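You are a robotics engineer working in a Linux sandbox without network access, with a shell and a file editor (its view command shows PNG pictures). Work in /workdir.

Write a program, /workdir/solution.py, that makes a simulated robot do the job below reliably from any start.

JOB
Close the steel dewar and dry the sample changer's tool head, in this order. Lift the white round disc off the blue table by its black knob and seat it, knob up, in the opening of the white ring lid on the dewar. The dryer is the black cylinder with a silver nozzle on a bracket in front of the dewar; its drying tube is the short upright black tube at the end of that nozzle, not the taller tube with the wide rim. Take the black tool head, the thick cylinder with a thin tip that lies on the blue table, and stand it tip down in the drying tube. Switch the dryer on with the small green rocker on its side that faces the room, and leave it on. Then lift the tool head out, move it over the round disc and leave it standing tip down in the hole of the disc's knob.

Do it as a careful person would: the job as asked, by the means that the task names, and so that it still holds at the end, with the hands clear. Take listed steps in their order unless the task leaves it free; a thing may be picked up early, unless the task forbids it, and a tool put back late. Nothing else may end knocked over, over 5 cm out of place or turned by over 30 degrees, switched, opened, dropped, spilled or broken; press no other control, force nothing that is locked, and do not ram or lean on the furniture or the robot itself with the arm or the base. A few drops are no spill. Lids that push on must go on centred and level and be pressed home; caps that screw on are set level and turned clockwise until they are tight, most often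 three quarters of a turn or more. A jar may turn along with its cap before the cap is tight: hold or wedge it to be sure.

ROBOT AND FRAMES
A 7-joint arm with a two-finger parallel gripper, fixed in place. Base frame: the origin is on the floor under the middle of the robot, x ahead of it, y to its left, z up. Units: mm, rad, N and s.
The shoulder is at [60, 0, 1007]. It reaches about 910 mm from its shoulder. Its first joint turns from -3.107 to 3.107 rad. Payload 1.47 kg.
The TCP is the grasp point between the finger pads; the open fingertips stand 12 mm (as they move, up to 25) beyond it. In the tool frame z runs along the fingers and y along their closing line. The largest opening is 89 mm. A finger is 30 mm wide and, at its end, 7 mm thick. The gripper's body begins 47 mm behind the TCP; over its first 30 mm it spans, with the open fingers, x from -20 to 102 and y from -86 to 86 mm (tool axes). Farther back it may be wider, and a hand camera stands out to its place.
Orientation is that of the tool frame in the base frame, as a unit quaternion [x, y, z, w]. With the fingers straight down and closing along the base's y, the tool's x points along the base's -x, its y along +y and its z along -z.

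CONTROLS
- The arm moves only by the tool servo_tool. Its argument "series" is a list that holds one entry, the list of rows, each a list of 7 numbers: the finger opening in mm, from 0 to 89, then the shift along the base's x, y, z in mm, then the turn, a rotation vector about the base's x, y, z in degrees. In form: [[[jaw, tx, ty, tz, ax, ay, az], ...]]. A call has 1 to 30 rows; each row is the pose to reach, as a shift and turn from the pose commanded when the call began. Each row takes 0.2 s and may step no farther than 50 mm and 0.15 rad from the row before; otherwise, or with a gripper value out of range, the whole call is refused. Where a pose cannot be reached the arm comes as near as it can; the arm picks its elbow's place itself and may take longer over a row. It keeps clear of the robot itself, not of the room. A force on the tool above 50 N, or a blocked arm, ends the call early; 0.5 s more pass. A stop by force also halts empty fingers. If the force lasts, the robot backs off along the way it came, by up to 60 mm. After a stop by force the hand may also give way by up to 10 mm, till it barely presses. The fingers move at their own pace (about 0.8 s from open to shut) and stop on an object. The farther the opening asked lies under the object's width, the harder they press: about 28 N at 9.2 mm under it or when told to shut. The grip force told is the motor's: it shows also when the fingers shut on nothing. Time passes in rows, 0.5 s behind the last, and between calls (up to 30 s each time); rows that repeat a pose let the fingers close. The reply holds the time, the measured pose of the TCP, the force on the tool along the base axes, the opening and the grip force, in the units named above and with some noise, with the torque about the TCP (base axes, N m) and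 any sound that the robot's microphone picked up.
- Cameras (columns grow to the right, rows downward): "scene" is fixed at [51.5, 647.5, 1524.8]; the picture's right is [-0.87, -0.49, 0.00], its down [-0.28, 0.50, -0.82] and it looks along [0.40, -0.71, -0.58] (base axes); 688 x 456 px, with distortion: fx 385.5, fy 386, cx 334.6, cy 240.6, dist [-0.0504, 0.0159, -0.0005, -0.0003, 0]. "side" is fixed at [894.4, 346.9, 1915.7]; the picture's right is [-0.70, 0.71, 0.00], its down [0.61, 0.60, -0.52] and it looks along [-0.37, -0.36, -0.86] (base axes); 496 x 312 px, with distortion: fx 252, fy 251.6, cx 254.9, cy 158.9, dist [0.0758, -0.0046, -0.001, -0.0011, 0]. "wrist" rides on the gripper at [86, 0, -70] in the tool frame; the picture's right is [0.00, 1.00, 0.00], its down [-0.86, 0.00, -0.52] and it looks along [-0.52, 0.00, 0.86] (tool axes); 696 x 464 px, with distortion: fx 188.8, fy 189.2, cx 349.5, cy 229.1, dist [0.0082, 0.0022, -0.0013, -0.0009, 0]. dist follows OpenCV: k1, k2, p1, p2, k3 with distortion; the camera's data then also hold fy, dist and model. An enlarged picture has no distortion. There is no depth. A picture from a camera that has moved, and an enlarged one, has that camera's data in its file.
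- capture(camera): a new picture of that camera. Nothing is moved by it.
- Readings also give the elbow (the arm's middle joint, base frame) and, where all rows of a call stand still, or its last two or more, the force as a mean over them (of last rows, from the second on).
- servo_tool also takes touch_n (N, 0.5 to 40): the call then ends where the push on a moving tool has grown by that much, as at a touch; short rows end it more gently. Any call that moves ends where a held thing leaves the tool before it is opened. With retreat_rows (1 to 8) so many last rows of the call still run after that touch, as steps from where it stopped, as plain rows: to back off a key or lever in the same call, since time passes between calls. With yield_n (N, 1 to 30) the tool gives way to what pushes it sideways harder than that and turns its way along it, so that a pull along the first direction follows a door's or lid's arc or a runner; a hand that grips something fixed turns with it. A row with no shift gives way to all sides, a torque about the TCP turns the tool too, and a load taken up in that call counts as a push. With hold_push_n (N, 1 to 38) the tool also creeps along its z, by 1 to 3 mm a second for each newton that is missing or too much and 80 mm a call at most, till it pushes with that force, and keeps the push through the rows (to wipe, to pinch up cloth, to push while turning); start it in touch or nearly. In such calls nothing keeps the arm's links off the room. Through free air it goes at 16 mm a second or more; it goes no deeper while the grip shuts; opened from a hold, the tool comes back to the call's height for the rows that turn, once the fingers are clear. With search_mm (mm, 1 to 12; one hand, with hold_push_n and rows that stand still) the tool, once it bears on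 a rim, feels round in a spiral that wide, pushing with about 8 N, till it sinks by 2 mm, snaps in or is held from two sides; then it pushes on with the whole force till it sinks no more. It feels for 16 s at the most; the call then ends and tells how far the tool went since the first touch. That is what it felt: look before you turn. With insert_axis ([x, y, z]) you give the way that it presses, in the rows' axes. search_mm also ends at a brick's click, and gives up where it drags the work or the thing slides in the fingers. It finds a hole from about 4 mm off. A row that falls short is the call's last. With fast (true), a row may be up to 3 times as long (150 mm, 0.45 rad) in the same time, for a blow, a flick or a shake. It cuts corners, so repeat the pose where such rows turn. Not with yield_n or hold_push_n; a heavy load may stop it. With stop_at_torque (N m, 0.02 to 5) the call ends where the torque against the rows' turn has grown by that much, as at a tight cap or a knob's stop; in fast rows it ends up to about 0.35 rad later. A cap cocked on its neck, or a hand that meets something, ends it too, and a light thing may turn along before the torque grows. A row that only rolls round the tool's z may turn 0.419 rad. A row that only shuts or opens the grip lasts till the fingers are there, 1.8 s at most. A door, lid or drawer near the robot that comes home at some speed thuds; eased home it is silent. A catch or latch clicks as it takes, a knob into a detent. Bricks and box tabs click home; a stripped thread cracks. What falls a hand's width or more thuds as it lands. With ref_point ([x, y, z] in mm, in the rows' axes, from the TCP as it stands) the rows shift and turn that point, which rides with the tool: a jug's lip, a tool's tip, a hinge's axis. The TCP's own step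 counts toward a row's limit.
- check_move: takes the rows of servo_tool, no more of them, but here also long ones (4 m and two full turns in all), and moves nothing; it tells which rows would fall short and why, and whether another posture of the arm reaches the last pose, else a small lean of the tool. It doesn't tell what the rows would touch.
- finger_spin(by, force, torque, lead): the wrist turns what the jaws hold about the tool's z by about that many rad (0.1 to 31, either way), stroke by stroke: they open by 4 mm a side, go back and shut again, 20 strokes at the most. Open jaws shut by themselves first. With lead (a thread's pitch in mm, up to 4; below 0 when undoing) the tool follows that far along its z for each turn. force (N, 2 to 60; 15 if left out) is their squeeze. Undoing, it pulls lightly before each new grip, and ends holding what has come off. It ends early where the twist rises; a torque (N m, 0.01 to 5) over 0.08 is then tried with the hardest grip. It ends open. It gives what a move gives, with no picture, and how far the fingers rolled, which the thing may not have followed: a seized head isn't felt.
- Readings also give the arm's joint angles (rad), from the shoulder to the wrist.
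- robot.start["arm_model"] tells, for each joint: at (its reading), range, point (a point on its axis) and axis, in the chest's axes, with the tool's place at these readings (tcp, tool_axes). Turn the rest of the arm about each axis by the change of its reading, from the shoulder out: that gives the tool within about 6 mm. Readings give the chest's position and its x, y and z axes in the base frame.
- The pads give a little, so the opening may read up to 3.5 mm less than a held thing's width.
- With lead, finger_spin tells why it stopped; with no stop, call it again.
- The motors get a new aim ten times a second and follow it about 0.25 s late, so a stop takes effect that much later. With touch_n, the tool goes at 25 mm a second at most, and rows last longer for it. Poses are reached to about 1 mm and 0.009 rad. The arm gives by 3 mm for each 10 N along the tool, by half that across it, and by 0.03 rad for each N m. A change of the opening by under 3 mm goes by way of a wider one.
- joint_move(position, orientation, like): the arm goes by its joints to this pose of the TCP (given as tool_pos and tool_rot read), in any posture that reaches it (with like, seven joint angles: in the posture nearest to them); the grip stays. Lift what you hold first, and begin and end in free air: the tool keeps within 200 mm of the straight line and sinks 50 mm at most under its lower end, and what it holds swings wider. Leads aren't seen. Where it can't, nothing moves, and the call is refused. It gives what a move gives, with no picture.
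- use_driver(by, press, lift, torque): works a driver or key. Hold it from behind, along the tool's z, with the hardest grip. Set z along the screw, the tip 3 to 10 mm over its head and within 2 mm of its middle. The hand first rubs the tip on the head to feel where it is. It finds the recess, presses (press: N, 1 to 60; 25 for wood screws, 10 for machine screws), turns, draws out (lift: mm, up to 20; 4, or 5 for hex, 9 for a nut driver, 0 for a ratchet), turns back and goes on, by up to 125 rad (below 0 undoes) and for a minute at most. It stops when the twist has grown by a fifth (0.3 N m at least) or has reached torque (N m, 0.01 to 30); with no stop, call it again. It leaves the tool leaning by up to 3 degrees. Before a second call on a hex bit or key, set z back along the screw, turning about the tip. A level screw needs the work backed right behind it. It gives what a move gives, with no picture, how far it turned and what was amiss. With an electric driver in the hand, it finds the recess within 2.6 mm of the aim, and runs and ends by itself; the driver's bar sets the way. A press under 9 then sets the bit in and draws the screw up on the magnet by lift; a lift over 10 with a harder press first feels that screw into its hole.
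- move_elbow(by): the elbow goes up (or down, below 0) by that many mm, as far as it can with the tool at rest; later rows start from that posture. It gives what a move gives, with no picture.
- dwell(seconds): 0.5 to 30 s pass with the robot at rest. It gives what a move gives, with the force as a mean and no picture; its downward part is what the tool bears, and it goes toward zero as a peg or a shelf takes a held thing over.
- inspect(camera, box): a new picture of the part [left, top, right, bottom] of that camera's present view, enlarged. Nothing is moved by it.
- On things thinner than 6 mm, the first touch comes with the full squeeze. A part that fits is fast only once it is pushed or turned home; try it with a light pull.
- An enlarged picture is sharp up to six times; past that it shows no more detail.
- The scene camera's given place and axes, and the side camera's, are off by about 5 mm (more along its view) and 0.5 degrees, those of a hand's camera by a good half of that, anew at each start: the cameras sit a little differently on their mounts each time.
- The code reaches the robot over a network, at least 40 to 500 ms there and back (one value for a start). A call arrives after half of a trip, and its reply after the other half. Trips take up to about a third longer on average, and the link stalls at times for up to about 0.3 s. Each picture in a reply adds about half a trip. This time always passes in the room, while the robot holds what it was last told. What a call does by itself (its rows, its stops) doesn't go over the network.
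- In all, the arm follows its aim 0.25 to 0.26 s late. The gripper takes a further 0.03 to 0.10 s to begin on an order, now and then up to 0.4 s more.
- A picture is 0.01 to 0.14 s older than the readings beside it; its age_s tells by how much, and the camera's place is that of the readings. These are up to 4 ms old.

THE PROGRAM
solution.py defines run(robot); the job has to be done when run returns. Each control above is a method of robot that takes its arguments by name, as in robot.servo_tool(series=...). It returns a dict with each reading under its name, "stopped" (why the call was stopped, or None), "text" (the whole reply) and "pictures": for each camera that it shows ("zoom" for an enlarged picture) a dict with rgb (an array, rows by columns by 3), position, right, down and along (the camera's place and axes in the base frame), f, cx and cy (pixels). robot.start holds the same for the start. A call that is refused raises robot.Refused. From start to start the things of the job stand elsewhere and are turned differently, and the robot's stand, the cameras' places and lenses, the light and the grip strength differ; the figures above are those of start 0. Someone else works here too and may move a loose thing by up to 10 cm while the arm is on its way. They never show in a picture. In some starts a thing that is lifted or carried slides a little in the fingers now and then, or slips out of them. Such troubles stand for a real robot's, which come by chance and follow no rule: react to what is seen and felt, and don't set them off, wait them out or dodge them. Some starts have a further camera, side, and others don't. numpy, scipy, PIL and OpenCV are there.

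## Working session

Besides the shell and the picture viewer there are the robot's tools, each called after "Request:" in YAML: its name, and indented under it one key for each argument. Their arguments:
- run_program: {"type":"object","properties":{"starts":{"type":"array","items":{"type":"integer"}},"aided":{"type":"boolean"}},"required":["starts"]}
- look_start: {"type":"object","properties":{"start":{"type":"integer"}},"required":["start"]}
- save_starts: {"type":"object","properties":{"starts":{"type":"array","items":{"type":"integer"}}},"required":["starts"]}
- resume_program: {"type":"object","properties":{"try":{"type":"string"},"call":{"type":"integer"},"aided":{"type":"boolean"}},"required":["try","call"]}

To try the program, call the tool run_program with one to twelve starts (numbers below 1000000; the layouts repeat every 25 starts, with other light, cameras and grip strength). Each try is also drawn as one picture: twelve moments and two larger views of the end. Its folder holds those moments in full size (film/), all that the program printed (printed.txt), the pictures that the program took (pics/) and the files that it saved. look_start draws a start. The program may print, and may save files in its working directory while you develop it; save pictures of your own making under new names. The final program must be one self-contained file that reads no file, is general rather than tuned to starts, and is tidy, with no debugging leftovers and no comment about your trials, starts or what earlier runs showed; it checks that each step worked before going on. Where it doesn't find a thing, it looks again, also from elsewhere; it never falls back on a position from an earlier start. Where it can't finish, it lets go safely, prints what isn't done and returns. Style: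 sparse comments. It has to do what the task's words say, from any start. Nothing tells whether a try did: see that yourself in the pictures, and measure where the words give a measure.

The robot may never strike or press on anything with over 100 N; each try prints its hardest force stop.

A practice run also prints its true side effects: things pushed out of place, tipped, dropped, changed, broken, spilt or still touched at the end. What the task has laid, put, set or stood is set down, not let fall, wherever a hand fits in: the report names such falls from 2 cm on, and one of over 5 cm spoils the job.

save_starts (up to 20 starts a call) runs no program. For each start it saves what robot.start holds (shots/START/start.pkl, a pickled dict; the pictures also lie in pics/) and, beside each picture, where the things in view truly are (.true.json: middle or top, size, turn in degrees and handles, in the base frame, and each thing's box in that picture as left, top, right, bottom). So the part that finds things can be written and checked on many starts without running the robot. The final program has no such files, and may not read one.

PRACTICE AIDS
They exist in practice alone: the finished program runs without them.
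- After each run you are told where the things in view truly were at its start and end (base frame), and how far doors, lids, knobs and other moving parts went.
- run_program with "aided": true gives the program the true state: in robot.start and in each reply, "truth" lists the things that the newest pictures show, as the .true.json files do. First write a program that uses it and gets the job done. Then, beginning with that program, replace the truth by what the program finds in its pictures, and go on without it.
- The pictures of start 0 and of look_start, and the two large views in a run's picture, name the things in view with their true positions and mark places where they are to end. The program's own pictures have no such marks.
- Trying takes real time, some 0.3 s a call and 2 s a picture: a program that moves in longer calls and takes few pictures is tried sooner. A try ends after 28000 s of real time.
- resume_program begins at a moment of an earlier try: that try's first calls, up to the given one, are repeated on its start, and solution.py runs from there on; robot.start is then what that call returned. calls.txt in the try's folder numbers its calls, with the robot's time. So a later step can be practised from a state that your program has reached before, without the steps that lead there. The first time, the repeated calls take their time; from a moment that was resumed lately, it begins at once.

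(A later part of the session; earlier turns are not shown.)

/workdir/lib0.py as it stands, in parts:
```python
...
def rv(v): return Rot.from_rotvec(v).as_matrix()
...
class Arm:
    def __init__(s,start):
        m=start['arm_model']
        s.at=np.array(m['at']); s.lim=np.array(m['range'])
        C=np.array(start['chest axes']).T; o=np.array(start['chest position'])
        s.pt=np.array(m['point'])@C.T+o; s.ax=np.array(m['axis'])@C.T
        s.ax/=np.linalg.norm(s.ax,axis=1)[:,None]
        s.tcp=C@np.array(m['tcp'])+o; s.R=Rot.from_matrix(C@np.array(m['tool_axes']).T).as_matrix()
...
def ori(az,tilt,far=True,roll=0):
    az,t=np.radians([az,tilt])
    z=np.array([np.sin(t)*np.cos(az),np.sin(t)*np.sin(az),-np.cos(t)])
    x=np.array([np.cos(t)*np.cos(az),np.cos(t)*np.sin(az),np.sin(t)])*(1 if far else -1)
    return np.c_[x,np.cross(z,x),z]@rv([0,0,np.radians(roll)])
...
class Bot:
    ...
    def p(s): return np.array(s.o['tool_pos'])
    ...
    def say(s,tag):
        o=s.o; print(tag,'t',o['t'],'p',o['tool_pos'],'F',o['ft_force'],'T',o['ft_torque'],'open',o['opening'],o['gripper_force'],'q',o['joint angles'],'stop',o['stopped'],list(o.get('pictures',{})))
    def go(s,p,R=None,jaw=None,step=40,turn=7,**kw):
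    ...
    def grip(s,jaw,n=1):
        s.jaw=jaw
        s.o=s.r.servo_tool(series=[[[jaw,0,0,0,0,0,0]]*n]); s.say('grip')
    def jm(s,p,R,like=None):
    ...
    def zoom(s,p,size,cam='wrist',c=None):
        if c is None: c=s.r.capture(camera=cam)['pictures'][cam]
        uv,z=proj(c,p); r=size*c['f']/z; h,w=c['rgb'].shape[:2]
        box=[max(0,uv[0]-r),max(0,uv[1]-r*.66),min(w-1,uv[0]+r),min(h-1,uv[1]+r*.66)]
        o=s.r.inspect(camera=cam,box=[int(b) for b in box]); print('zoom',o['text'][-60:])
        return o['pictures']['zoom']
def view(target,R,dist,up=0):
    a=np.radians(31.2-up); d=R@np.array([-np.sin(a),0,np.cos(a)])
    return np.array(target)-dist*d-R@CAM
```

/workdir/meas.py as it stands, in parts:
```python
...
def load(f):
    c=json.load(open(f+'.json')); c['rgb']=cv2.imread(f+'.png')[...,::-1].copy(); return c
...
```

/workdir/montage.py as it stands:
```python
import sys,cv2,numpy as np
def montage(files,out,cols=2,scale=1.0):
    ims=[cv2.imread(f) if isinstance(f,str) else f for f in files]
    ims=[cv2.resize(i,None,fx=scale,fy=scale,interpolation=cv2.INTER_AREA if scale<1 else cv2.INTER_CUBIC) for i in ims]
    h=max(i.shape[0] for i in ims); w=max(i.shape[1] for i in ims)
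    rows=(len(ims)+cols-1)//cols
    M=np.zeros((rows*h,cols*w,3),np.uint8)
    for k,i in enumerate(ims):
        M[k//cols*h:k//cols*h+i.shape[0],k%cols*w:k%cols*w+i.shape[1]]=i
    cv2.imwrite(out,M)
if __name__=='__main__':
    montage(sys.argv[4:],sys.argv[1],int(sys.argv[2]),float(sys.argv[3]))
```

View /workdir/v/m1.png

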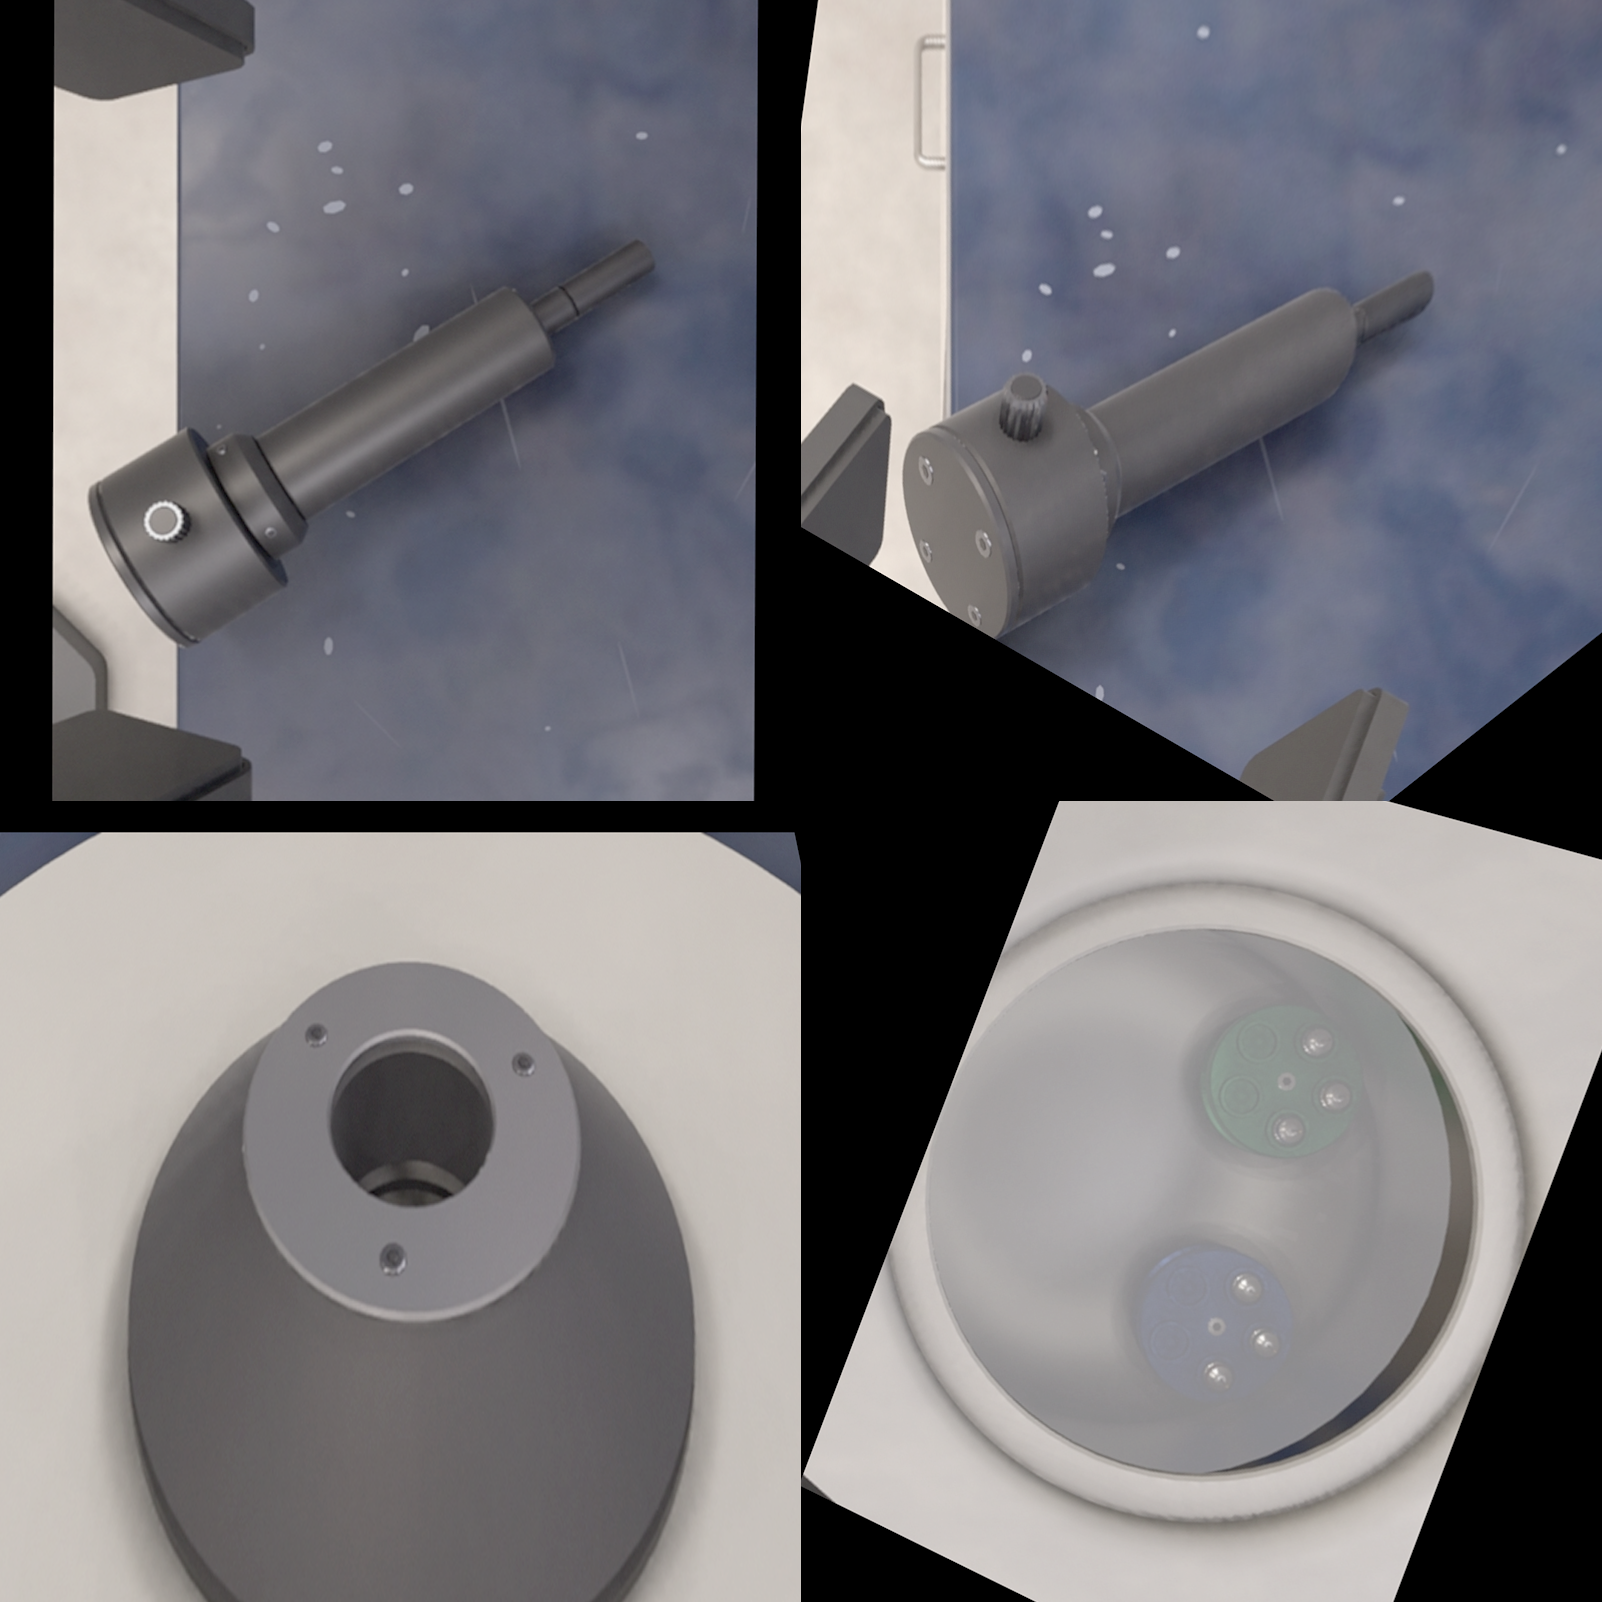

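```bash
cd /workdir && cat > main.py <<'E'
def run(robot):
    b=Bot(robot)
    th={t['name']:t for t in robot.start['truth']}
    D=np.array(th['ring lid seat']['top']); K=np.array(th['round disc']['centre']); H=np.array(th['tool head']['centre']); T=np.array(th['drying tube']['top'])
    R=ori(60,0)
    P=np.array([640,315.,0])
    b.jm([450,250,1150],R)
    b.go(P+[0,0,900],R)
    b.jm(P+[0,0,900],R)
    for jaw in (89,80,72,57,28,0):
        b.go(P+[0,0,835],R,jaw=jaw); b.grip(jaw)
        b.go(P+[0,0,800],R,step=2,touch_n=3)
        print(b.o['text'])
        b.o=robot.dwell(seconds=0.5); b.say('TOUCH %d'%jaw)
        b.go(P+[0,0,835],R)
        c=robot.capture(camera='wrist')
    b.go(P+[0,0,900],R,jaw=89)
    b.go([K[0],K[1],900],R)
    b.go([K[0],K[1],840],R,jaw=80)
    b.go([K[0],K[1],810],R,step=2,touch_n=3)
    b.o=robot.dwell(seconds=0.5); b.say('TOUCH disc')
    robot.capture(camera='wrist')
    b.go(b.p+[0,0,2.5],R)
    b.grip(0)
    robot.capture(camera='wrist')
    b.o=robot.dwell(seconds=0.5); b.say('gripped')
    b.go(b.p+[0,0,15],R,step=3)
    b.o=robot.dwell(seconds=3); b.say('lifted')
    o=robot.capture(camera='wrist'); print([t for t in o['truth'] if t['name']=='round disc'])
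    b.zoom(b.p,120,'scene')
    b.o=robot.dwell(seconds=10); b.say('lifted')
    o=robot.capture(camera='wrist'); print([t for t in o['truth'] if t['name']=='round disc'])
E
cat lib0.py main.py > solution.py
```

```text
(no output)
```

Request:
run_program:
  starts: [13]
  aided: true

```text
start 13: the program ran to its end; ended at 93 s after 56 calls; force stops 0; side effects: disc is still touched; picture: runs/005_start13/film.png
truly, at the start (base frame, mm): round disc middle [605.0, 170.0, 815.0], turned -171.0 degrees; ring lid seat top [629.0, -218.0, 1008.0], turned -90.0 degrees; tool head middle [602.0, 422.0, 825.0], turned -90.0 degrees; drying tube top [385.0, -604.0, 882.0], turned -90.0 degrees; disc port top [605.0, 170.0, 786.0], turned -171.0 degrees; ring lid middle [629.0, -218.0, 1005.0], turned -90.0 degrees
truly, at the end (base frame, mm): round disc middle [606.0, 170.0, 830.0], turned -171.0 degrees; ring lid seat top [629.0, -218.0, 1008.0], turned -90.0 degrees; tool head middle [602.0, 422.0, 825.0], turned -90.0 degrees; drying tube top [385.0, -604.0, 882.0], turned -90.0 degrees; disc port top [606.0, 170.0, 800.0], turned -171.0 degrees; right shutter lamp middle [799.0, 124.0, 885.0], turned -90.0 degrees; yellow cable tag middle [631.0, -48.0, 825.0], turned to 0.0 degrees (shut -70.0, open 70.0); x-ray lamp middle [814.0, 200.0, 885.0], turned -90.0 degrees; spot lamp lead middle [799.0, 9.0, 883.0]; left shutter lamp middle [852.0, 277.0, 885.0], turned -90.0 degrees; lamp lead middle [888.0, 219.0, 809.0]; small spot lamp middle [848.0, -16.0, 943.0], turned -90.0 degrees; left mirror knob middle [940.0, 262.0, 1039.0], turned to 0.0 degrees (shut -150.0, open 150.0); right mirror knob middle [945.0, 46.0, 1033.0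], turned to 40.0 degrees (shut -150.0, open 150.0); ring lid middle [629.0, -218.0, 1005.0], turned -90.0 degrees
truly, parts that move: left mirror knob turns from -150 (shut) to 150 (open) degrees: 0 at the start, 0 to 0 on the way, 0 at the end; yellow cable tag turns from -70 (shut) to 70 (open) degrees: 0 at the start, 0 to 0 on the way, 0 at the end; right mirror knob turns from -150 (shut) to 150 (open) degrees: 40 at the start, 40 to 40 on the way, 40 at the end
3, 1.1, -0.5] T [-0.01, -0.04, -0.03] open 0.0 22.3 q [0.443, 0.791, 0.084, 1.278, -0.065, 1.077, -0.513] stop None []
go err [ 0.2 -0.1 -0.5] 0.27 t 61.0 p [639.8, 315.1, 900.5] F [0.1, 0.5, 0.4] T [0.0, -0.04, -0.01] open 88.9 0.0 q [0.443, 0.738, 0.087, 1.173, -0.065, 1.234, -0.515] stop None []
go err [0.2 0.9 0.6] 0.15 t 62.7 p [604.8, 169.1, 899.4] F [-1.0, -0.3, -0.2] T [0.02, 0.0, 0.03] open 88.9 0.1 q [0.244, 0.394, 0.066, 1.721, -0.031, 1.025, -0.724] stop None []
go err [-0.9 -0.7 -1.3] 0.36 t 64.0 p [605.9, 170.7, 841.3] F [0.6, 0.0, 0.6] T [0.01, 0.04, 0.0] open 79.9 0.0 q [0.243, 0.476, 0.068, 1.777, -0.037, 0.887, -0.726] stop None []
go err [ -0.8   0.  -13.4] 0.28 t 67.2 p [605.8, 170.0, 823.4] F [-0.3, -0.2, 0.3] T [-0.03, -0.05, -0.03] open 79.9 0.2 q [0.243, 0.504, 0.066, 1.791, -0.04, 0.848, -0.716] stop stopped in row 12: the force on the tool changed by as much as was asked; the commanded pose now lies on the row's line, as far along as the tool got []
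TOUCH disc t 68.6 p [606.0, 170.0, 823.5] F [0.1, -0.4, 1.1] T [-0.03, -0.03, -0.03] open 79.9 0.2 q [0.243, 0.504, 0.066, 1.789, -0.038, 0.848, -0.717] stop None []
go err [0.7 0.5 0.4] 0.43 t 70.2 p [605.3, 169.5, 825.6] F [0.6, -0.6, -0.7] T [-0.01, 0.01, -0.02] open 79.9 0.0 q [0.244, 0.503, 0.065, 1.784, -0.042, 0.862, -0.714] stop None []
grip t 72.3 p [605.8, 169.2, 826.5] F [0.9, -0.8, 2.5] T [0.23, 0.4, 0.06] open 70.5 27.5 q [0.244, 0.501, 0.065, 1.785, -0.044, 0.86, -0.717] stop None []
gripped t 74.3 p [605.7, 169.2, 826.5] F [-0.3, -1.4, 4.0] T [0.29, 0.29, 0.13] open 70.5 28.0 q [0.244, 0.499, 0.065, 1.785, -0.044, 0.86, -0.717] stop None []
go err [-0.1 -0.6  0.5] 0.28 t 76.1 p [605.8, 169.8, 841.0] F [-0.3, 0.1, -2.4] T [-0.02, 0.0, -0.01] open 70.5 28.3 q [0.244, 0.478, 0.068, 1.773, -0.044, 0.895, -0.717] stop None []
lifted t 80.0 p [606.2, 169.7, 840.8] F [-0.5, -1.0, -2.8] T [0.0, -0.03, -0.01] open 70.5 27.8 q [0.244, 0.48, 0.068, 1.772, -0.044, 0.895, -0.717] stop None []
[{'name': 'round disc', 'centre': [606.0, 170.0, 830.0], 'size': [190.0, 190.0, 31.0], 'yaw': -171.0, 'tilt': 0, 'foot_top_z': [814.0, 845.0]}]
zoom 7.74 times; it has an f, cx and cy of its own
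lifted t 92.5 p [606.2, 169.7, 840.8] F [0.3, -0.1, -2.7] T [0.01, 0.01, -0.02] open 70.5 27.8 q [0.244, 0.48, 0.068, 1.772, -0.044, 0.895, -0.717] stop None []
[{'name': 'round disc', 'centre': [606.0, 170.0, 830.0], 'size': [190.0, 190.0, 31.0], 'yaw': -171.0, 'tilt': 0, 'foot_top_z': [814.0, 845.0]}]
```

```bash
cd /workdir && grep -E "^(TOUCH|jm|like|out of)" runs/005_start13/printed.txt | cut -c1-200; sed -n 8,24p runs/005_start13/printed.txt | cut -c1-300;  python3 montage.py v/m1.png 4 0.7 runs/005_start13/pics/0[0-9][1-9]*wrist.png runs/005_start13/pics/0[1-9]0*wrist.png runs/005_start13/pics/*zoom.png
```

```text
like [ 0.52 -0.01  0.05  1.52  0.    1.63 -0.48] 0.045815455319946415
jm t 4.0 p [449.8, 250.1, 1150.3] F [-0.3, -0.4, 0.4] T [-0.02, -0.03, -0.02] open 88.6 0.1 q [0.218, -0.009, 0.349, 1.522, 0.002, 1.63, -0.475] stop None []
like [ 0.46  0.74  0.05  1.18 -0.04  1.23 -0.53] 0.06463368447179224
jm t 9.5 p [639.9, 314.8, 899.2] F [0.1, 0.4, -0.4] T [-0.01, -0.01, 0.04] open 88.6 0.1 q [0.454, 0.738, 0.07, 1.176, -0.052, 1.23, -0.527] stop None []
TOUCH 89 t 17.1 p [640.1, 315.1, 812.5] F [-0.1, -0.3, -0.7] T [-0.02, 0.0, 0.0] open 88.6 0.1 q [0.449, 0.82, 0.072, 1.292, -0.061, 1.028, -0.522] stop None []
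TOUCH 80 t 25.6 p [640.4, 315.8, 815.7] F [0.3, -0.6, 0.7] T [0.0, 0.01, -0.01] open 79.8 0.0 q [0.449, 0.82, 0.075, 1.281, -0.063, 1.042, -0.52] stop None []
TOUCH 72 t 34.0 p [640.2, 314.8, 818.1] F [0.6, 0.5, 0.1] T [0.0, -0.01, -0.01] open 72.3 0.1 q [0.447, 0.817, 0.077, 1.279, -0.065, 1.049, -0.52] stop None []
TOUCH 57 t 42.0 p [640.2, 315.4, 821.9] F [-0.6, -0.2, -0.2] T [0.02, -0.02, -0.01] open 56.8 0.1 q [0.445, 0.808, 0.079, 1.285, -0.066, 1.047, -0.518] stop None []
TOUCH 28 t 50.2 p [640.6, 315.1, 825.0] F [-0.2, -0.9, -0.3] T [0.01, 0.03, -0.01] open 28.0 0.3 q [0.447, 0.81, 0.077, 1.271, -0.068, 1.065, -0.511] stop None []
TOUCH 0 t 57.8 p [641.1, 315.3, 824.4] F [-0.7, 0.1, 0.6] T [0.01, 0.0, -0.03] open 0.0 22.4 q [0.445, 0.81, 0.08, 1.274, -0.07, 1.058, -0.518] stop None []
TOUCH disc t 68.6 p [606.0, 170.0, 823.5] F [0.1, -0.4, 1.1] T [-0.03, -0.03, -0.03] open 79.9 0.2 q [0.243, 0.504, 0.066, 1.789, -0.038, 0.848, -0.717] stop None []
go err [  0.   -0.2 -12.4] 0.28 t 15.7 p [640.0, 315.2, 812.4] F [-0.8, 0.3, 1.2] T [0.02, 0.05, 0.01] open 88.6 0.0 q [0.45, 0.82, 0.07, 1.292, -0.059, 1.03, -0.513] stop stopped in row 15: the force on the tool changed by as much as was asked; the commanded pose now lies on the row's line, as far 
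t: 15.7
tool_pos: [640.0, 315.2, 812.4]
tool_rot: [0.867, 0.498, 0.001, 0.0]
ft_force: [-0.8, 0.3, 1.2]
ft_torque: [0.02, 0.05, 0.01]
opening: 88.6
gripper_force: 0.0
joint angles: [0.45, 0.82, 0.07, 1.292, -0.059, 1.03, -0.513]
elbow: [283.2, 111.7, 1168.3]
joints allow a turn about the tool's z of: [4.014, -2.793]
chest position: [-0.1, -0.1, 1006.9]
chest axes: [[1.0, 0.0, 0.0], [0.0, 1.0, 0.0], [0.0, 0.0, 1.0]]
stopped in row 15: the force on the tool changed by as much as was asked; the commanded pose now lies on the row's line, as far along as the tool got
TOUCH 89 t 17.1 p [640.1, 315.1, 812.5] F [-0.1, -0.3, -0.7] T [-0.02, 0.0, 0.0] open 88.6 0.1 q [0.449, 0.82, 0.072, 1.292, -0.061, 1.028, -0.522] stop None []
go err [ 0.3  0.9 -0.2] 0.28 t 18.3 p [639.7, 314.1, 835.2] F [-0.1, 0.2, 0.1] T [0.0, -0.01, -0.03] open 88.6 0.0 q [0.449, 0.789, 0.073, 1.278, -0.058, 1.075, -0.515] stop None []
go err [ 0.4 -0.5  0.1] 0.16 t 19.9 p [639.6, 315.5, 834.9] F [-0.1, -0.2, -1.1] T [0.01, 0.01, 0.0] open 79.8 0.1 q [0.449, 0.792, 0.075, 1.272, -0.059, 1.077, -0.522] stop None []
```

View /workdir/v/m1.png

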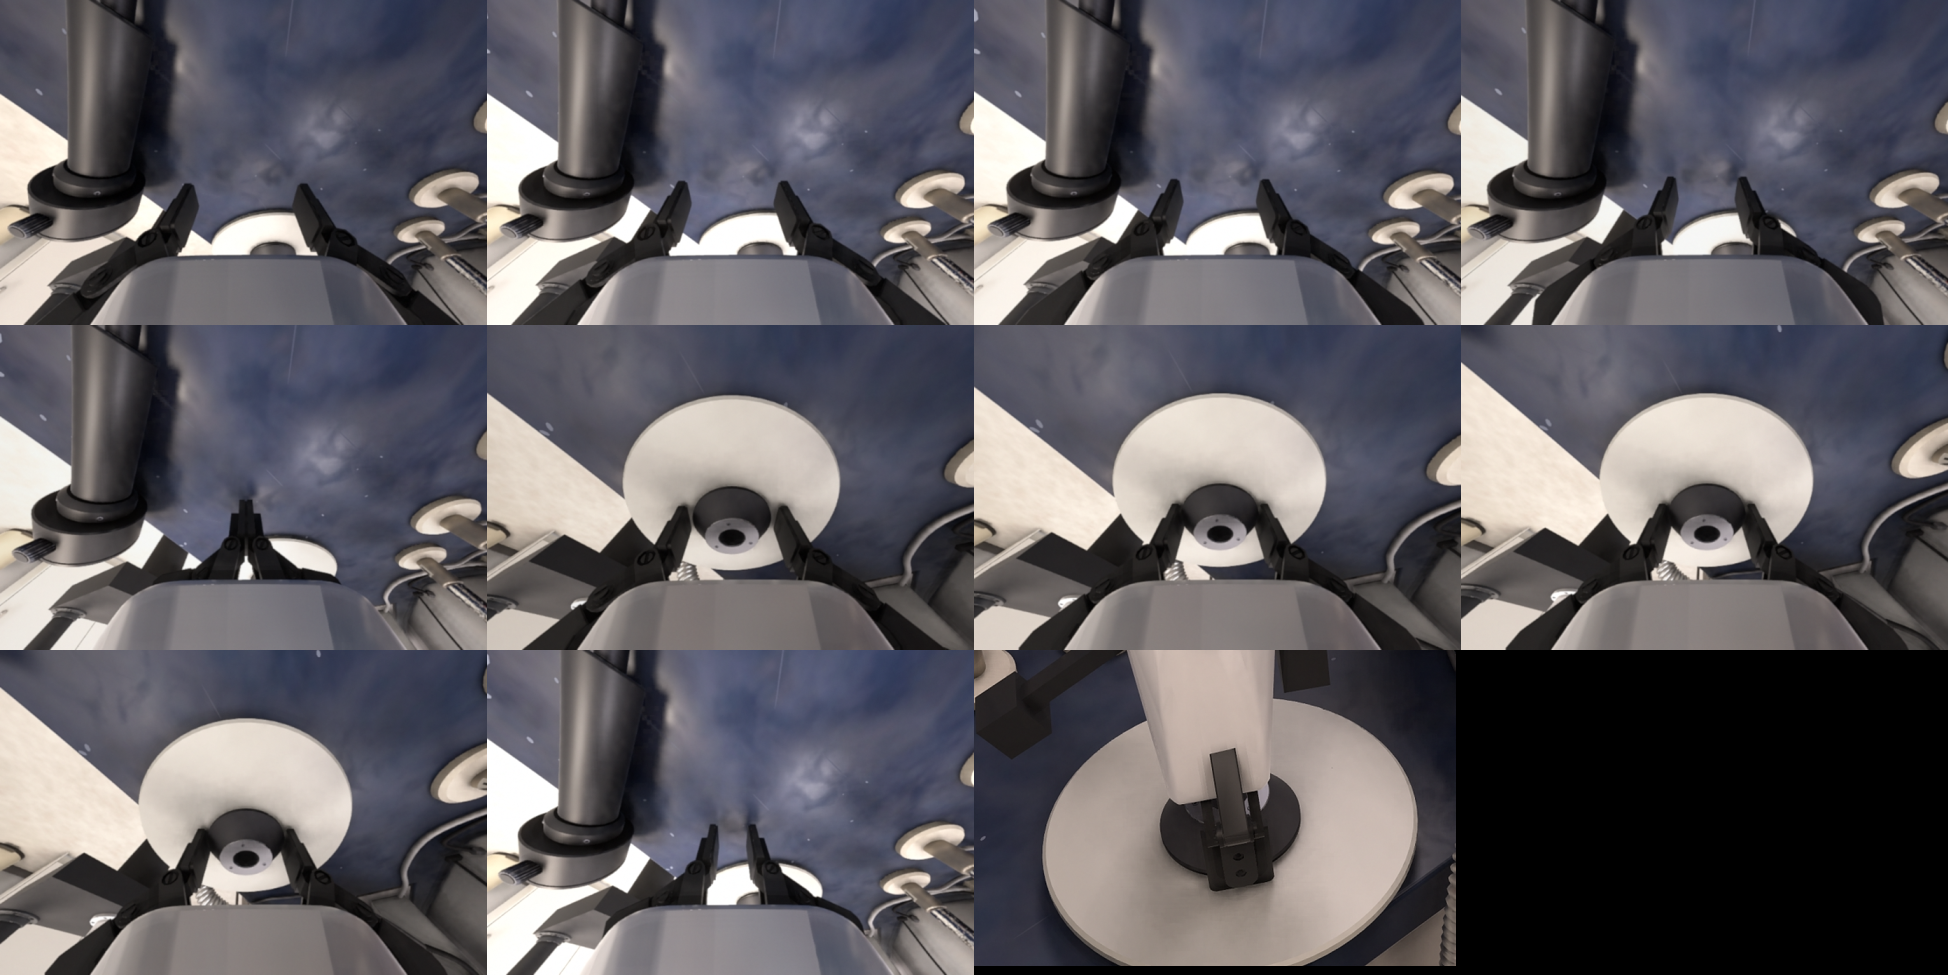

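```bash
cd /workdir && cat > main.py <<'E'
def run(robot):
    b=Bot(robot)
    th={t['name']:t for t in robot.start['truth']}
    D=np.array(th['ring lid seat']['top']); K=np.array(th['round disc']['centre']); H=np.array(th['tool head']['centre']); T=np.array(th['drying tube']['top'])
    yaw=th['ring lid seat']['yaw']+90
    S=rv([0,0,np.radians(yaw)])
    azof=lambda p:np.degrees(np.arctan2(p[1],p[0]-60))
    def tr(*n):
        o=robot.capture(camera='wrist'); print([t for t in o['truth'] if t['name'] in n]); return o['pictures']['wrist']
    def dw(tag,t=1):
        b.o=robot.dwell(seconds=t); b.say(tag)
    R=ori(yaw+90,3)
    tip=lambda R,e:R[:,2]*e
    G=np.array([K[0],K[1],808.])
    b.jm([K[0]-60,K[1],1130],R)
    b.go(G+[0,0,25]-tip(R,18.5),R,jaw=80)
    b.go(G+[0,0,-8]-tip(R,18.5),R,step=3,touch_n=3)
    b.go(b.p+[0,0,2.5],R)
    b.grip(0)
    b.go(b.p+[0,0,15],R,step=3)
    dw('lifted'); tr('round disc')
    b.go(b.p+[0,0,240]+S@[-40,0,0],R)
    R=ori(azof(D),3)
    b.go(D+[0,0,8+30]-tip(R,18.5),R)
    dw('above'); tr('round disc')
    b.go(D+[0,0,8-5]-tip(R,18.5),R,step=2,touch_n=4)
    dw('seated'); tr('round disc')
    b.grip(82); dw('open'); 
    b.go(b.p-R[:,2]*0+[0,0,25],R,jaw=82)
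    R=ori(azof(D),40)
    b.go(view(D,R,280),R,jaw=89)
    c=tr('round disc'); b.zoom(D,200,c=c)
    # tool head
    az=yaw+30; a=np.array([np.cos(np.radians(az))*np.sin(np.radians(83)),np.sin(np.radians(az))*np.sin(np.radians(83)),-np.cos(np.radians(83))])
    hc=H-a*(92.5-16.5); hc[2]=830.3
    R=ori(az,83-35)
    g=hc-R[:,2]*5
    b.jm(g+[0,0,250],R)
    b.go(g-R[:,2]*70,R)
    c=tr('tool head')
    b.go(g,R,step=10,touch_n=5)
    c=tr('tool head')
    b.grip(0); dw('gripped')
    c=tr('tool head')
    b.go(b.p+[0,0,30],R,step=5); dw('lifted',3)
    c=tr('tool head')
    b.zoom(b.p,150,'scene')
    b.go(b.p+[0,0,220],ori(az,0)); dw('half',2)
    c=tr('tool head')
E
cat lib0.py main.py > solution.py
```

```text
(no output)
```

Request:
run_program:
  starts: [13]
  aided: true

```text
start 13: the program ran to its end; ended at 72 s after 37 calls; force stops 0; side effects: tool head is still touched; picture: runs/006_start13/film.png
truly, at the start (base frame, mm): round disc middle [605.0, 170.0, 815.0], turned -171.0 degrees; ring lid seat top [629.0, -218.0, 1008.0], turned -90.0 degrees; tool head middle [602.0, 422.0, 825.0], turned -90.0 degrees; drying tube top [385.0, -604.0, 882.0], turned -90.0 degrees; disc port top [605.0, 170.0, 786.0], turned -171.0 degrees; ring lid middle [629.0, -218.0, 1005.0], turned -90.0 degrees
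truly, at the end (base frame, mm): round disc middle [629.0, -218.0, 1023.0], turned 78.0 degrees; ring lid seat top [629.0, -218.0, 1008.0], turned -90.0 degrees; tool head middle [575.0, 407.0, 1017.0], turned -136.0 degrees; drying tube top [385.0, -604.0, 882.0], turned -90.0 degrees; disc port top [629.0, -218.0, 994.0], turned 78.0 degrees; x-ray lamp middle [814.0, 200.0, 885.0], turned -90.0 degrees; left shutter lamp middle [852.0, 277.0, 885.0], turned -90.0 degrees; right shutter lamp middle [799.0, 124.0, 885.0], turned -90.0 degrees; left mirror knob middle [940.0, 262.0, 1039.0], turned to 0.0 degrees (shut -150.0, open 150.0)
truly, parts that move: yellow cable tag turns from -70 (shut) to 70 (open) degrees: 0 at the start, 0 to 0 on the way, 0 at the end; left mirror knob turns from -150 (shut) to 150 (open) degrees: 0 at the start, 0 to 0 on the way, 0 at the end; right mirror knob turns from -150 (shut) to 150 (open) degrees: 40 at the start, 40 to 40 on the way, 40 at the end; goniometer turntable turns from -16 (shut) to 16 (open) degrees: 0 at the start, 0 to 0 on the way, 0 at the end
 1023.0], 'size': [190.0, 190.0, 31.0], 'yaw': 78.0, 'tilt': 0, 'foot_top_z': [1008.0, 1039.0]}]
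zoom 2.62 times; it has an f, cx and cy of its own
like [ 0.66 -0.04  0.01  2.12 -0.46  0.25  0.54] 0.14336755019793562
jm t 44.6 p [533.2, 382.1, 1083.1] F [-0.5, 1.8, 0.7] T [0.03, 0.02, 0.03] open 88.5 0.0 q [0.581, -0.035, 0.089, 2.119, -0.466, 0.255, 0.555] stop None []
go err [-0.7 -0.6 -1.2] 0.46 t 46.7 p [489.1, 357.0, 881.7] F [1.0, 0.7, -0.4] T [0.01, 0.0, -0.02] open 88.5 0.0 q [0.55, 0.215, 0.08, 2.168, -2.327, 0.113, 2.384] stop None []
[{'name': 'tool head', 'centre': [602.0, 422.0, 825.0], 'size': [66.0, 57.0, 185.0], 'yaw': -90.0, 'tilt': 83, 'foot_top_z': [776.0, 873.0]}]
go err [-0.2  1.1  0.4] 0.29 t 51.0 p [533.7, 381.3, 833.2] F [1.0, -0.2, 0.5] T [0.02, -0.03, -0.01] open 88.5 0.0 q [0.506, 0.452, 0.131, 1.977, -2.384, 0.169, 2.419] stop None []
[{'name': 'tool head', 'centre': [602.0, 422.0, 825.0], 'size': [66.0, 57.0, 185.0], 'yaw': -90.0, 'tilt': 83, 'foot_top_z': [776.0, 873.0]}]
grip t 54.6 p [533.5, 381.2, 833.1] F [1.4, -1.1, 0.0] T [0.0, -0.08, -0.04] open 56.1 27.6 q [0.506, 0.45, 0.131, 1.979, -2.382, 0.171, 2.419] stop None []
gripped t 56.5 p [533.0, 381.5, 832.9] F [0.5, -0.6, 0.6] T [0.03, -0.01, 0.0] open 56.1 27.7 q [0.506, 0.45, 0.133, 1.979, -2.381, 0.169, 2.419] stop None []
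[{'name': 'tool head', 'centre': [602.0, 423.0, 825.0], 'size': [66.0, 57.0, 185.0], 'yaw': -91.0, 'tilt': 83, 'foot_top_z': [776.0, 873.0]}]
go err [ 0.3 -0.7  0.5] 0.43 t 59.1 p [532.7, 382.2, 862.4] F [-0.5, -0.2, -4.7] T [-0.11, 0.15, 0.0] open 56.1 27.4 q [0.585, 0.391, 0.028, 1.976, -2.285, 0.089, 2.337] stop None []
lifted t 62.9 p [532.9, 382.3, 862.7] F [-0.1, -0.4, -3.6] T [-0.11, 0.14, 0.0] open 56.1 27.1 q [0.583, 0.391, 0.03, 1.976, -2.286, 0.089, 2.339] stop None []
[{'name': 'tool head', 'centre': [602.0, 424.0, 854.0], 'size': [66.0, 57.0, 185.0], 'yaw': -92.0, 'tilt': 83, 'foot_top_z': [805.0, 903.0]}]
zoom 4.92 times; it has an f, cx and cy of its own
go err [-1.3  0.2 -0.5] 0.36 t 68.3 p [534.2, 382.1, 1083.2] F [0.4, -0.1, -3.2] T [-0.05, 0.05, 0.01] open 56.1 27.5 q [0.478, 0.553, 0.347, 0.976, -0.183, 1.634, 0.243] stop None []
half t 71.2 p [534.3, 382.4, 1082.2] F [0.9, -0.5, -4.2] T [-0.07, 0.08, -0.01] open 56.1 27.3 q [0.48, 0.555, 0.347, 0.976, -0.183, 1.635, 0.243] stop None []
[{'name': 'tool head', 'centre': [575.0, 407.0, 1017.0], 'size': [66.0, 57.0, 185.0], 'yaw': -136.0, 'tilt': 35, 'foot_top_z': [919.0, 1114.0]}]
```

```bash
cd /workdir && head -24 runs/006_start13/printed.txt | cut -c1-220;  python3 montage.py v/m1.png 4 0.7 $(ls runs/006_start13/pics/*.png | grep -v 000_)
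```

```text
like [ 0.22  0.14  0.11  1.4   0.03  1.58 -1.25] 0.12037778402196174
jm t 4.9 p [545.0, 169.5, 1130.2] F [-0.4, -0.5, 0.3] T [-0.01, -0.04, -0.02] open 88.6 0.1 q [0.215, 0.141, 0.112, 1.405, 0.031, 1.578, -1.25] stop None []
go err [-0.7 -0.4 -1. ] 0.08 t 7.4 p [605.7, 169.4, 852.5] F [-0.3, 0.5, 1.8] T [-0.04, -0.02, -0.01] open 80.0 0.1 q [0.194, 0.45, 0.105, 1.787, 0.005, 0.89, -1.286] stop None []
go err [ 0.  -0.4 -5.9] 0.44 t 10.6 p [605.0, 169.4, 824.4] F [-0.7, 0.9, 1.4] T [-0.03, -0.03, -0.03] open 80.0 0.4 q [0.192, 0.492, 0.105, 1.81, 0.003, 0.827, -1.283] stop stopped in row 12: the force on the tool chang
go err [0.  0.2 0.3] 0.24 t 11.6 p [605.0, 169.2, 826.6] F [-0.6, -0.1, -1.3] T [0.02, 0.02, 0.0] open 80.0 0.0 q [0.19, 0.49, 0.106, 1.808, 0.003, 0.833, -1.292] stop None []
grip t 13.6 p [605.0, 169.3, 827.3] F [-0.6, -0.3, 3.8] T [-0.02, 0.22, 0.14] open 70.4 28.0 q [0.19, 0.487, 0.106, 1.81, 0.002, 0.831, -1.29] stop None []
go err [-0.1 -0.9  1.1] 0.44 t 15.6 p [605.1, 170.2, 841.2] F [-0.7, -0.2, -2.8] T [-0.03, 0.0, 0.02] open 70.4 27.7 q [0.192, 0.469, 0.108, 1.792, -0.002, 0.873, -1.283] stop None []
lifted t 17.4 p [604.9, 169.9, 841.2] F [-0.1, 0.5, -2.6] T [0.02, 0.01, -0.01] open 70.4 27.9 q [0.192, 0.469, 0.108, 1.792, -0.002, 0.874, -1.283] stop None []
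[{'name': 'round disc', 'centre': [605.0, 170.0, 829.0], 'size': [190.0, 190.0, 31.0], 'yaw': -171.0, 'tilt': 0, 'foot_top_z': [813.0, 846.0]}]
go err [1.2 0.3 0.2] 0.20 t 20.2 p [563.7, 169.6, 1081.0] F [0.8, 0.6, -3.1] T [-0.02, 0.01, 0.0] open 70.4 27.2 q [0.182, 0.178, 0.138, 1.503, 0.023, 1.449, -1.257] stop None []
go err [-0.4  0.2 -1.9] 0.40 t 24.3 p [628.5, -217.9, 1066.4] F [0.0, 0.5, -2.9] T [-0.02, -0.01, 0.02] open 70.4 27.5 q [-0.178, 0.454, -0.272, 1.18, 0.117, 1.466, -0.061] stop None []
above t 26.2 p [628.5, -217.6, 1065.5] F [0.5, -0.5, -3.2] T [-0.02, 0.02, 0.0] open 70.4 27.6 q [-0.176, 0.454, -0.272, 1.182, 0.115, 1.464, -0.063] stop None []
[{'name': 'round disc', 'centre': [629.0, -218.0, 1054.0], 'size': [190.0, 190.0, 31.0], 'yaw': 78.0, 'tilt': 0, 'foot_top_z': [1037.0, 1070.0]}]
go err [-0.5  0.1 -5.7] 0.28 t 31.3 p [628.6, -217.8, 1035.2] F [0.0, -0.4, -2.3] T [0.05, 0.04, 0.02] open 70.4 27.8 q [-0.171, 0.438, -0.269, 1.292, 0.117, 1.372, -0.061] stop stopped in row 19: the force on the tool c
seated t 33.2 p [628.7, -217.8, 1035.4] F [-0.5, 0.1, -2.5] T [0.01, 0.03, -0.01] open 70.4 28.1 q [-0.169, 0.438, -0.269, 1.292, 0.117, 1.37, -0.061] stop None []
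[{'name': 'round disc', 'centre': [629.0, -218.0, 1024.0], 'size': [190.0, 190.0, 31.0], 'yaw': 78.0, 'tilt': 0, 'foot_top_z': [1008.0, 1039.0]}]
grip t 35.0 p [628.7, -217.9, 1035.7] F [0.8, 0.0, 0.1] T [-0.03, -0.02, -0.01] open 82.1 0.0 q [-0.169, 0.438, -0.269, 1.292, 0.117, 1.37, -0.061] stop None []
open t 36.9 p [628.7, -217.9, 1035.4] F [-0.1, -0.8, -0.9] T [0.01, -0.03, 0.01] open 82.1 0.2 q [-0.169, 0.438, -0.269, 1.292, 0.117, 1.37, -0.061] stop None []
go err [-0.2  0.6  1.1] 0.27 t 38.7 p [628.9, -218.5, 1059.3] F [-0.3, 0.0, 0.1] T [0.01, 0.01, 0.0] open 82.1 0.0 q [-0.183, 0.457, -0.269, 1.192, 0.122, 1.456, -0.063] stop None []
go err [ 1.3  0.4 -1.6] 0.29 t 41.5 p [568.2, -195.6, 1177.4] F [-0.4, -0.1, -0.4] T [-0.01, 0.04, 0.0] open 88.5 0.1 q [-0.098, -0.262, -0.239, 2.007, -0.106, 0.695, 0.068] stop None []
[{'name': 'round disc', 'centre': [629.0, -218.0, 1023.0], 'size': [190.0, 190.0, 31.0], 'yaw': 78.0, 'tilt': 0, 'foot_top_z': [1008.0, 1039.0]}]
zoom 2.62 times; it has an f, cx and cy of its own
like [ 0.66 -0.04  0.01  2.12 -0.46  0.25  0.54] 0.14336755019793562
jm t 44.6 p [533.2, 382.1, 1083.1] F [-0.5, 1.8, 0.7] T [0.03, 0.02, 0.03] open 88.5 0.0 q [0.581, -0.035, 0.089, 2.119, -0.466, 0.255, 0.555] stop None []
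```

View /workdir/v/m1.png

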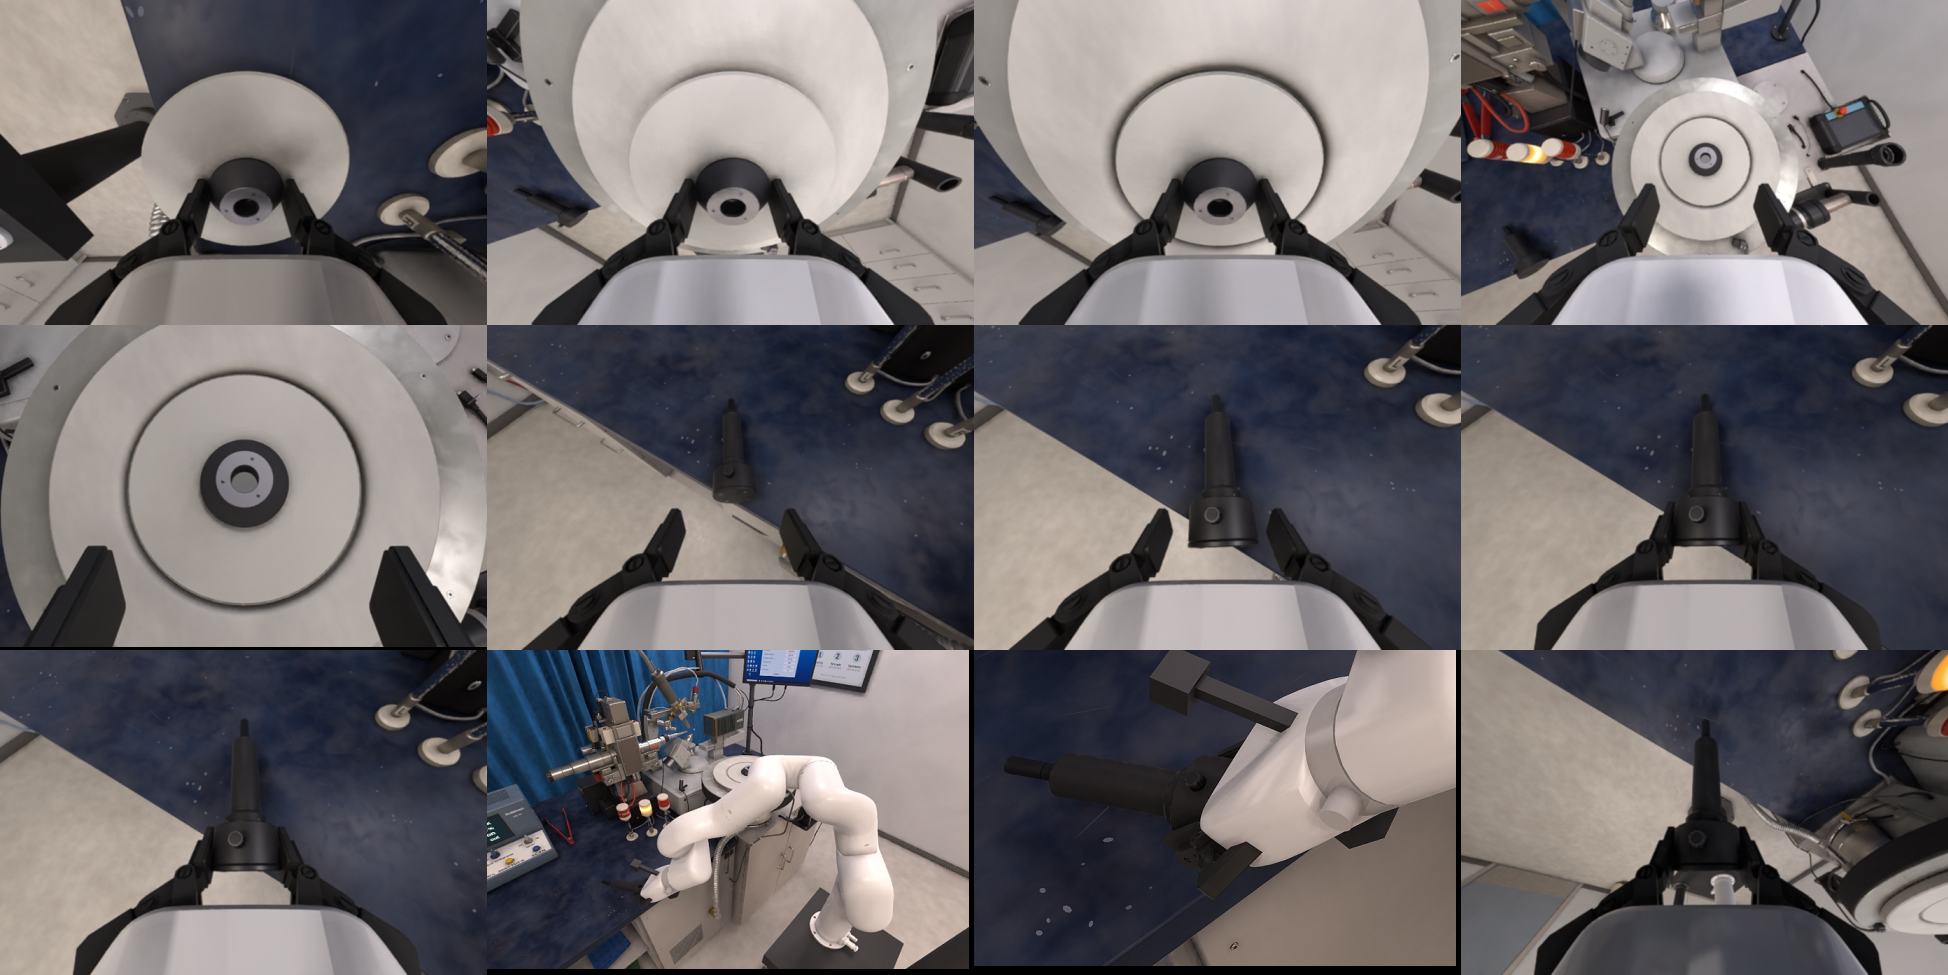

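```bash
cd /workdir && python3 - <<'E'
import pickle
s=pickle.load(open('shots/13/start.pkl','rb'))
open('armconst.py','w').write('ARMSTART='+repr({k:s[k] for k in ('arm_model','chest axes','chest position')})+'\n')
E
cat > main.py <<'E'
def run(robot):
    b=Bot(robot); b.arm=Arm(ARMSTART); b.jaw=0
    D=np.array([629.,-218,1008]); T=np.array([385.,-604,927.5]); SW=np.array([629-282-3,-218-230,863.])
    azof=lambda p:np.degrees(np.arctan2(p[1],p[0]-60))
    def tr(*n):
        o=robot.capture(camera='wrist'); print([t for t in o['truth'] if t['name'] in n]); 
        b.th={t['name']:t for t in o['truth']}
        return o['pictures']['wrist']
    def dw(tag,t=1):
        b.o=robot.dwell(seconds=t); b.say(tag)
    b.go([450,280,1260],ori(30,30))
    R=ori(azof(T)+30,35,far=False)
    b.jm([T[0],T[1],1240],R)
    c=tr('tool head')
    h=np.array(b.th['tool head']['centre']); off=h-b.p-[0,0,92.5]; print('tip off',off)
    b.go(T+[0,0,20]-off,R)
    c=tr('tool head'); b.zoom(T+[0,0,30],70,c=c)
    b.go(T+[0,0,-38]-off,R,step=5,touch_n=4); dw('in')
    c=tr('tool head'); b.zoom(T+[0,0,30],70,c=c)
    b.go(T+[0,0,-140]-off,R,step=3,touch_n=4); dw('in')
    print('tip',b.p+off)
    c=tr('tool head'); b.zoom(T+[0,0,30],70,c=c)
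    b.grip(89); dw('open')
    c=tr('tool head'); b.zoom(T+[0,0,30],70,c=c)
    b.go(b.p-R[:,2]*80,R)
    c=tr('tool head'); b.zoom(T+[0,0,50],150,c=c)
    b.zoom(T+[0,0,50],150,'scene')
    b.go(b.p+[-30,0,60],R,jaw=0)
    R=ori(-10,55)
    e=R@[15,0,24.4]
    P=SW+[0,0,6]
    b.jm(P+[-70,0,200]-e,R)
    b.go(P+[-60,0,0]-e,R)
    c=tr('dryer switch'); b.zoom(SW,50,c=c)
    b.go(P+[-15,0,0]-e,R)
    c=tr('dryer switch'); b.zoom(SW,50,c=c)
    b.go(P+[8,0,0]-e,R,step=1,touch_n=6); print(b.o['text']); print('edge',b.p+e)
    c=tr('dryer switch'); b.zoom(SW,50,c=c)
    b.go(P+[-60,0,0]-e,R);print(b.o['text'])
    c=tr('dryer switch'); b.zoom(SW,50,c=c)
    dw('x',3); print(b.o['text'])
E
cat lib0.py armconst.py main.py > solution.py
```

```text
(no output)
```

Request:
resume_program:
  try: "runs/006_start13"
  call: 37
  aided: true

```text
start 13: the program crashed; ended at 70 s after 2 calls; force stops 0; side effects: tool head is still touched; picture: runs/007_start13/film.png
truly, at the start (base frame, mm): round disc middle [605.0, 170.0, 815.0], turned -171.0 degrees; ring lid seat top [629.0, -218.0, 1008.0], turned -90.0 degrees; tool head middle [602.0, 422.0, 825.0], turned -90.0 degrees; drying tube top [385.0, -604.0, 882.0], turned -90.0 degrees; disc port top [605.0, 170.0, 786.0], turned -171.0 degrees; ring lid middle [629.0, -218.0, 1005.0], turned -90.0 degrees
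truly, at the end (base frame, mm): round disc middle [629.0, -218.0, 1023.0], turned 78.0 degrees; ring lid seat top [629.0, -218.0, 1008.0], turned -90.0 degrees; tool head middle [514.0, 318.0, 1226.0], turned -125.0 degrees; drying tube top [385.0, -604.0, 882.0], turned -90.0 degrees; disc port top [629.0, -218.0, 994.0], turned 78.0 degrees
truly, parts that move: yellow cable tag turns from -70 (shut) to 70 (open) degrees: 0 at the start, 0 to 0 on the way, 0 at the end; left mirror knob turns from -150 (shut) to 150 (open) degrees: 0 at the start, 0 to 0 on the way, 0 at the end; right mirror knob turns from -150 (shut) to 150 (open) degrees: 40 at the start, 40 to 40 on the way, 40 at the end; goniometer turntable turns from -16 (shut) to 16 (open) degrees: 0 at the start, 0 to 0 on the way, 0 at the end
go err [0.  0.8 2.3] 0.48 t 69.2 p [450.0, 279.2, 1257.7] F [0.0, 0.1, -6.0] T [-0.08, 0.16, 0.02] open 56.1 27.7 q [0.286, -0.304, 0.278, 1.695, 0.063, 1.225, 0.045] stop None []
like [-1.21  0.55  0.03  0.72  0.33  1.37  2.53] 0.13332156480864785
Traceback (most recent call last):
  File "solution.py", line 100, in run
    b.jm([T[0],T[1],1240],R)
    ~~~~^^^^^^^^^^^^^^^^^^^^
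  File "solution.py", line 77, in jm
    s.o=s.r.joint_move(position=[float(v) for v in p],orientation=Rot.from_matrix(R).as_quat().tolist(),like=[float(v) for v in like]); s.say('jm')
        ~~~~~~~~~~~~~~^^^^^^^^^^^^^^^^^^^^^^^^^^^^^^^^^^^^^^^^^^^^^^^^^^^^^^^^^^^^^^^^^^^^^^^^^^^^^^^^^^^^^^^^^^^^^^^^^^^^^^^^^^^^^^^^
Refused: it found no way there; nothing moved
```

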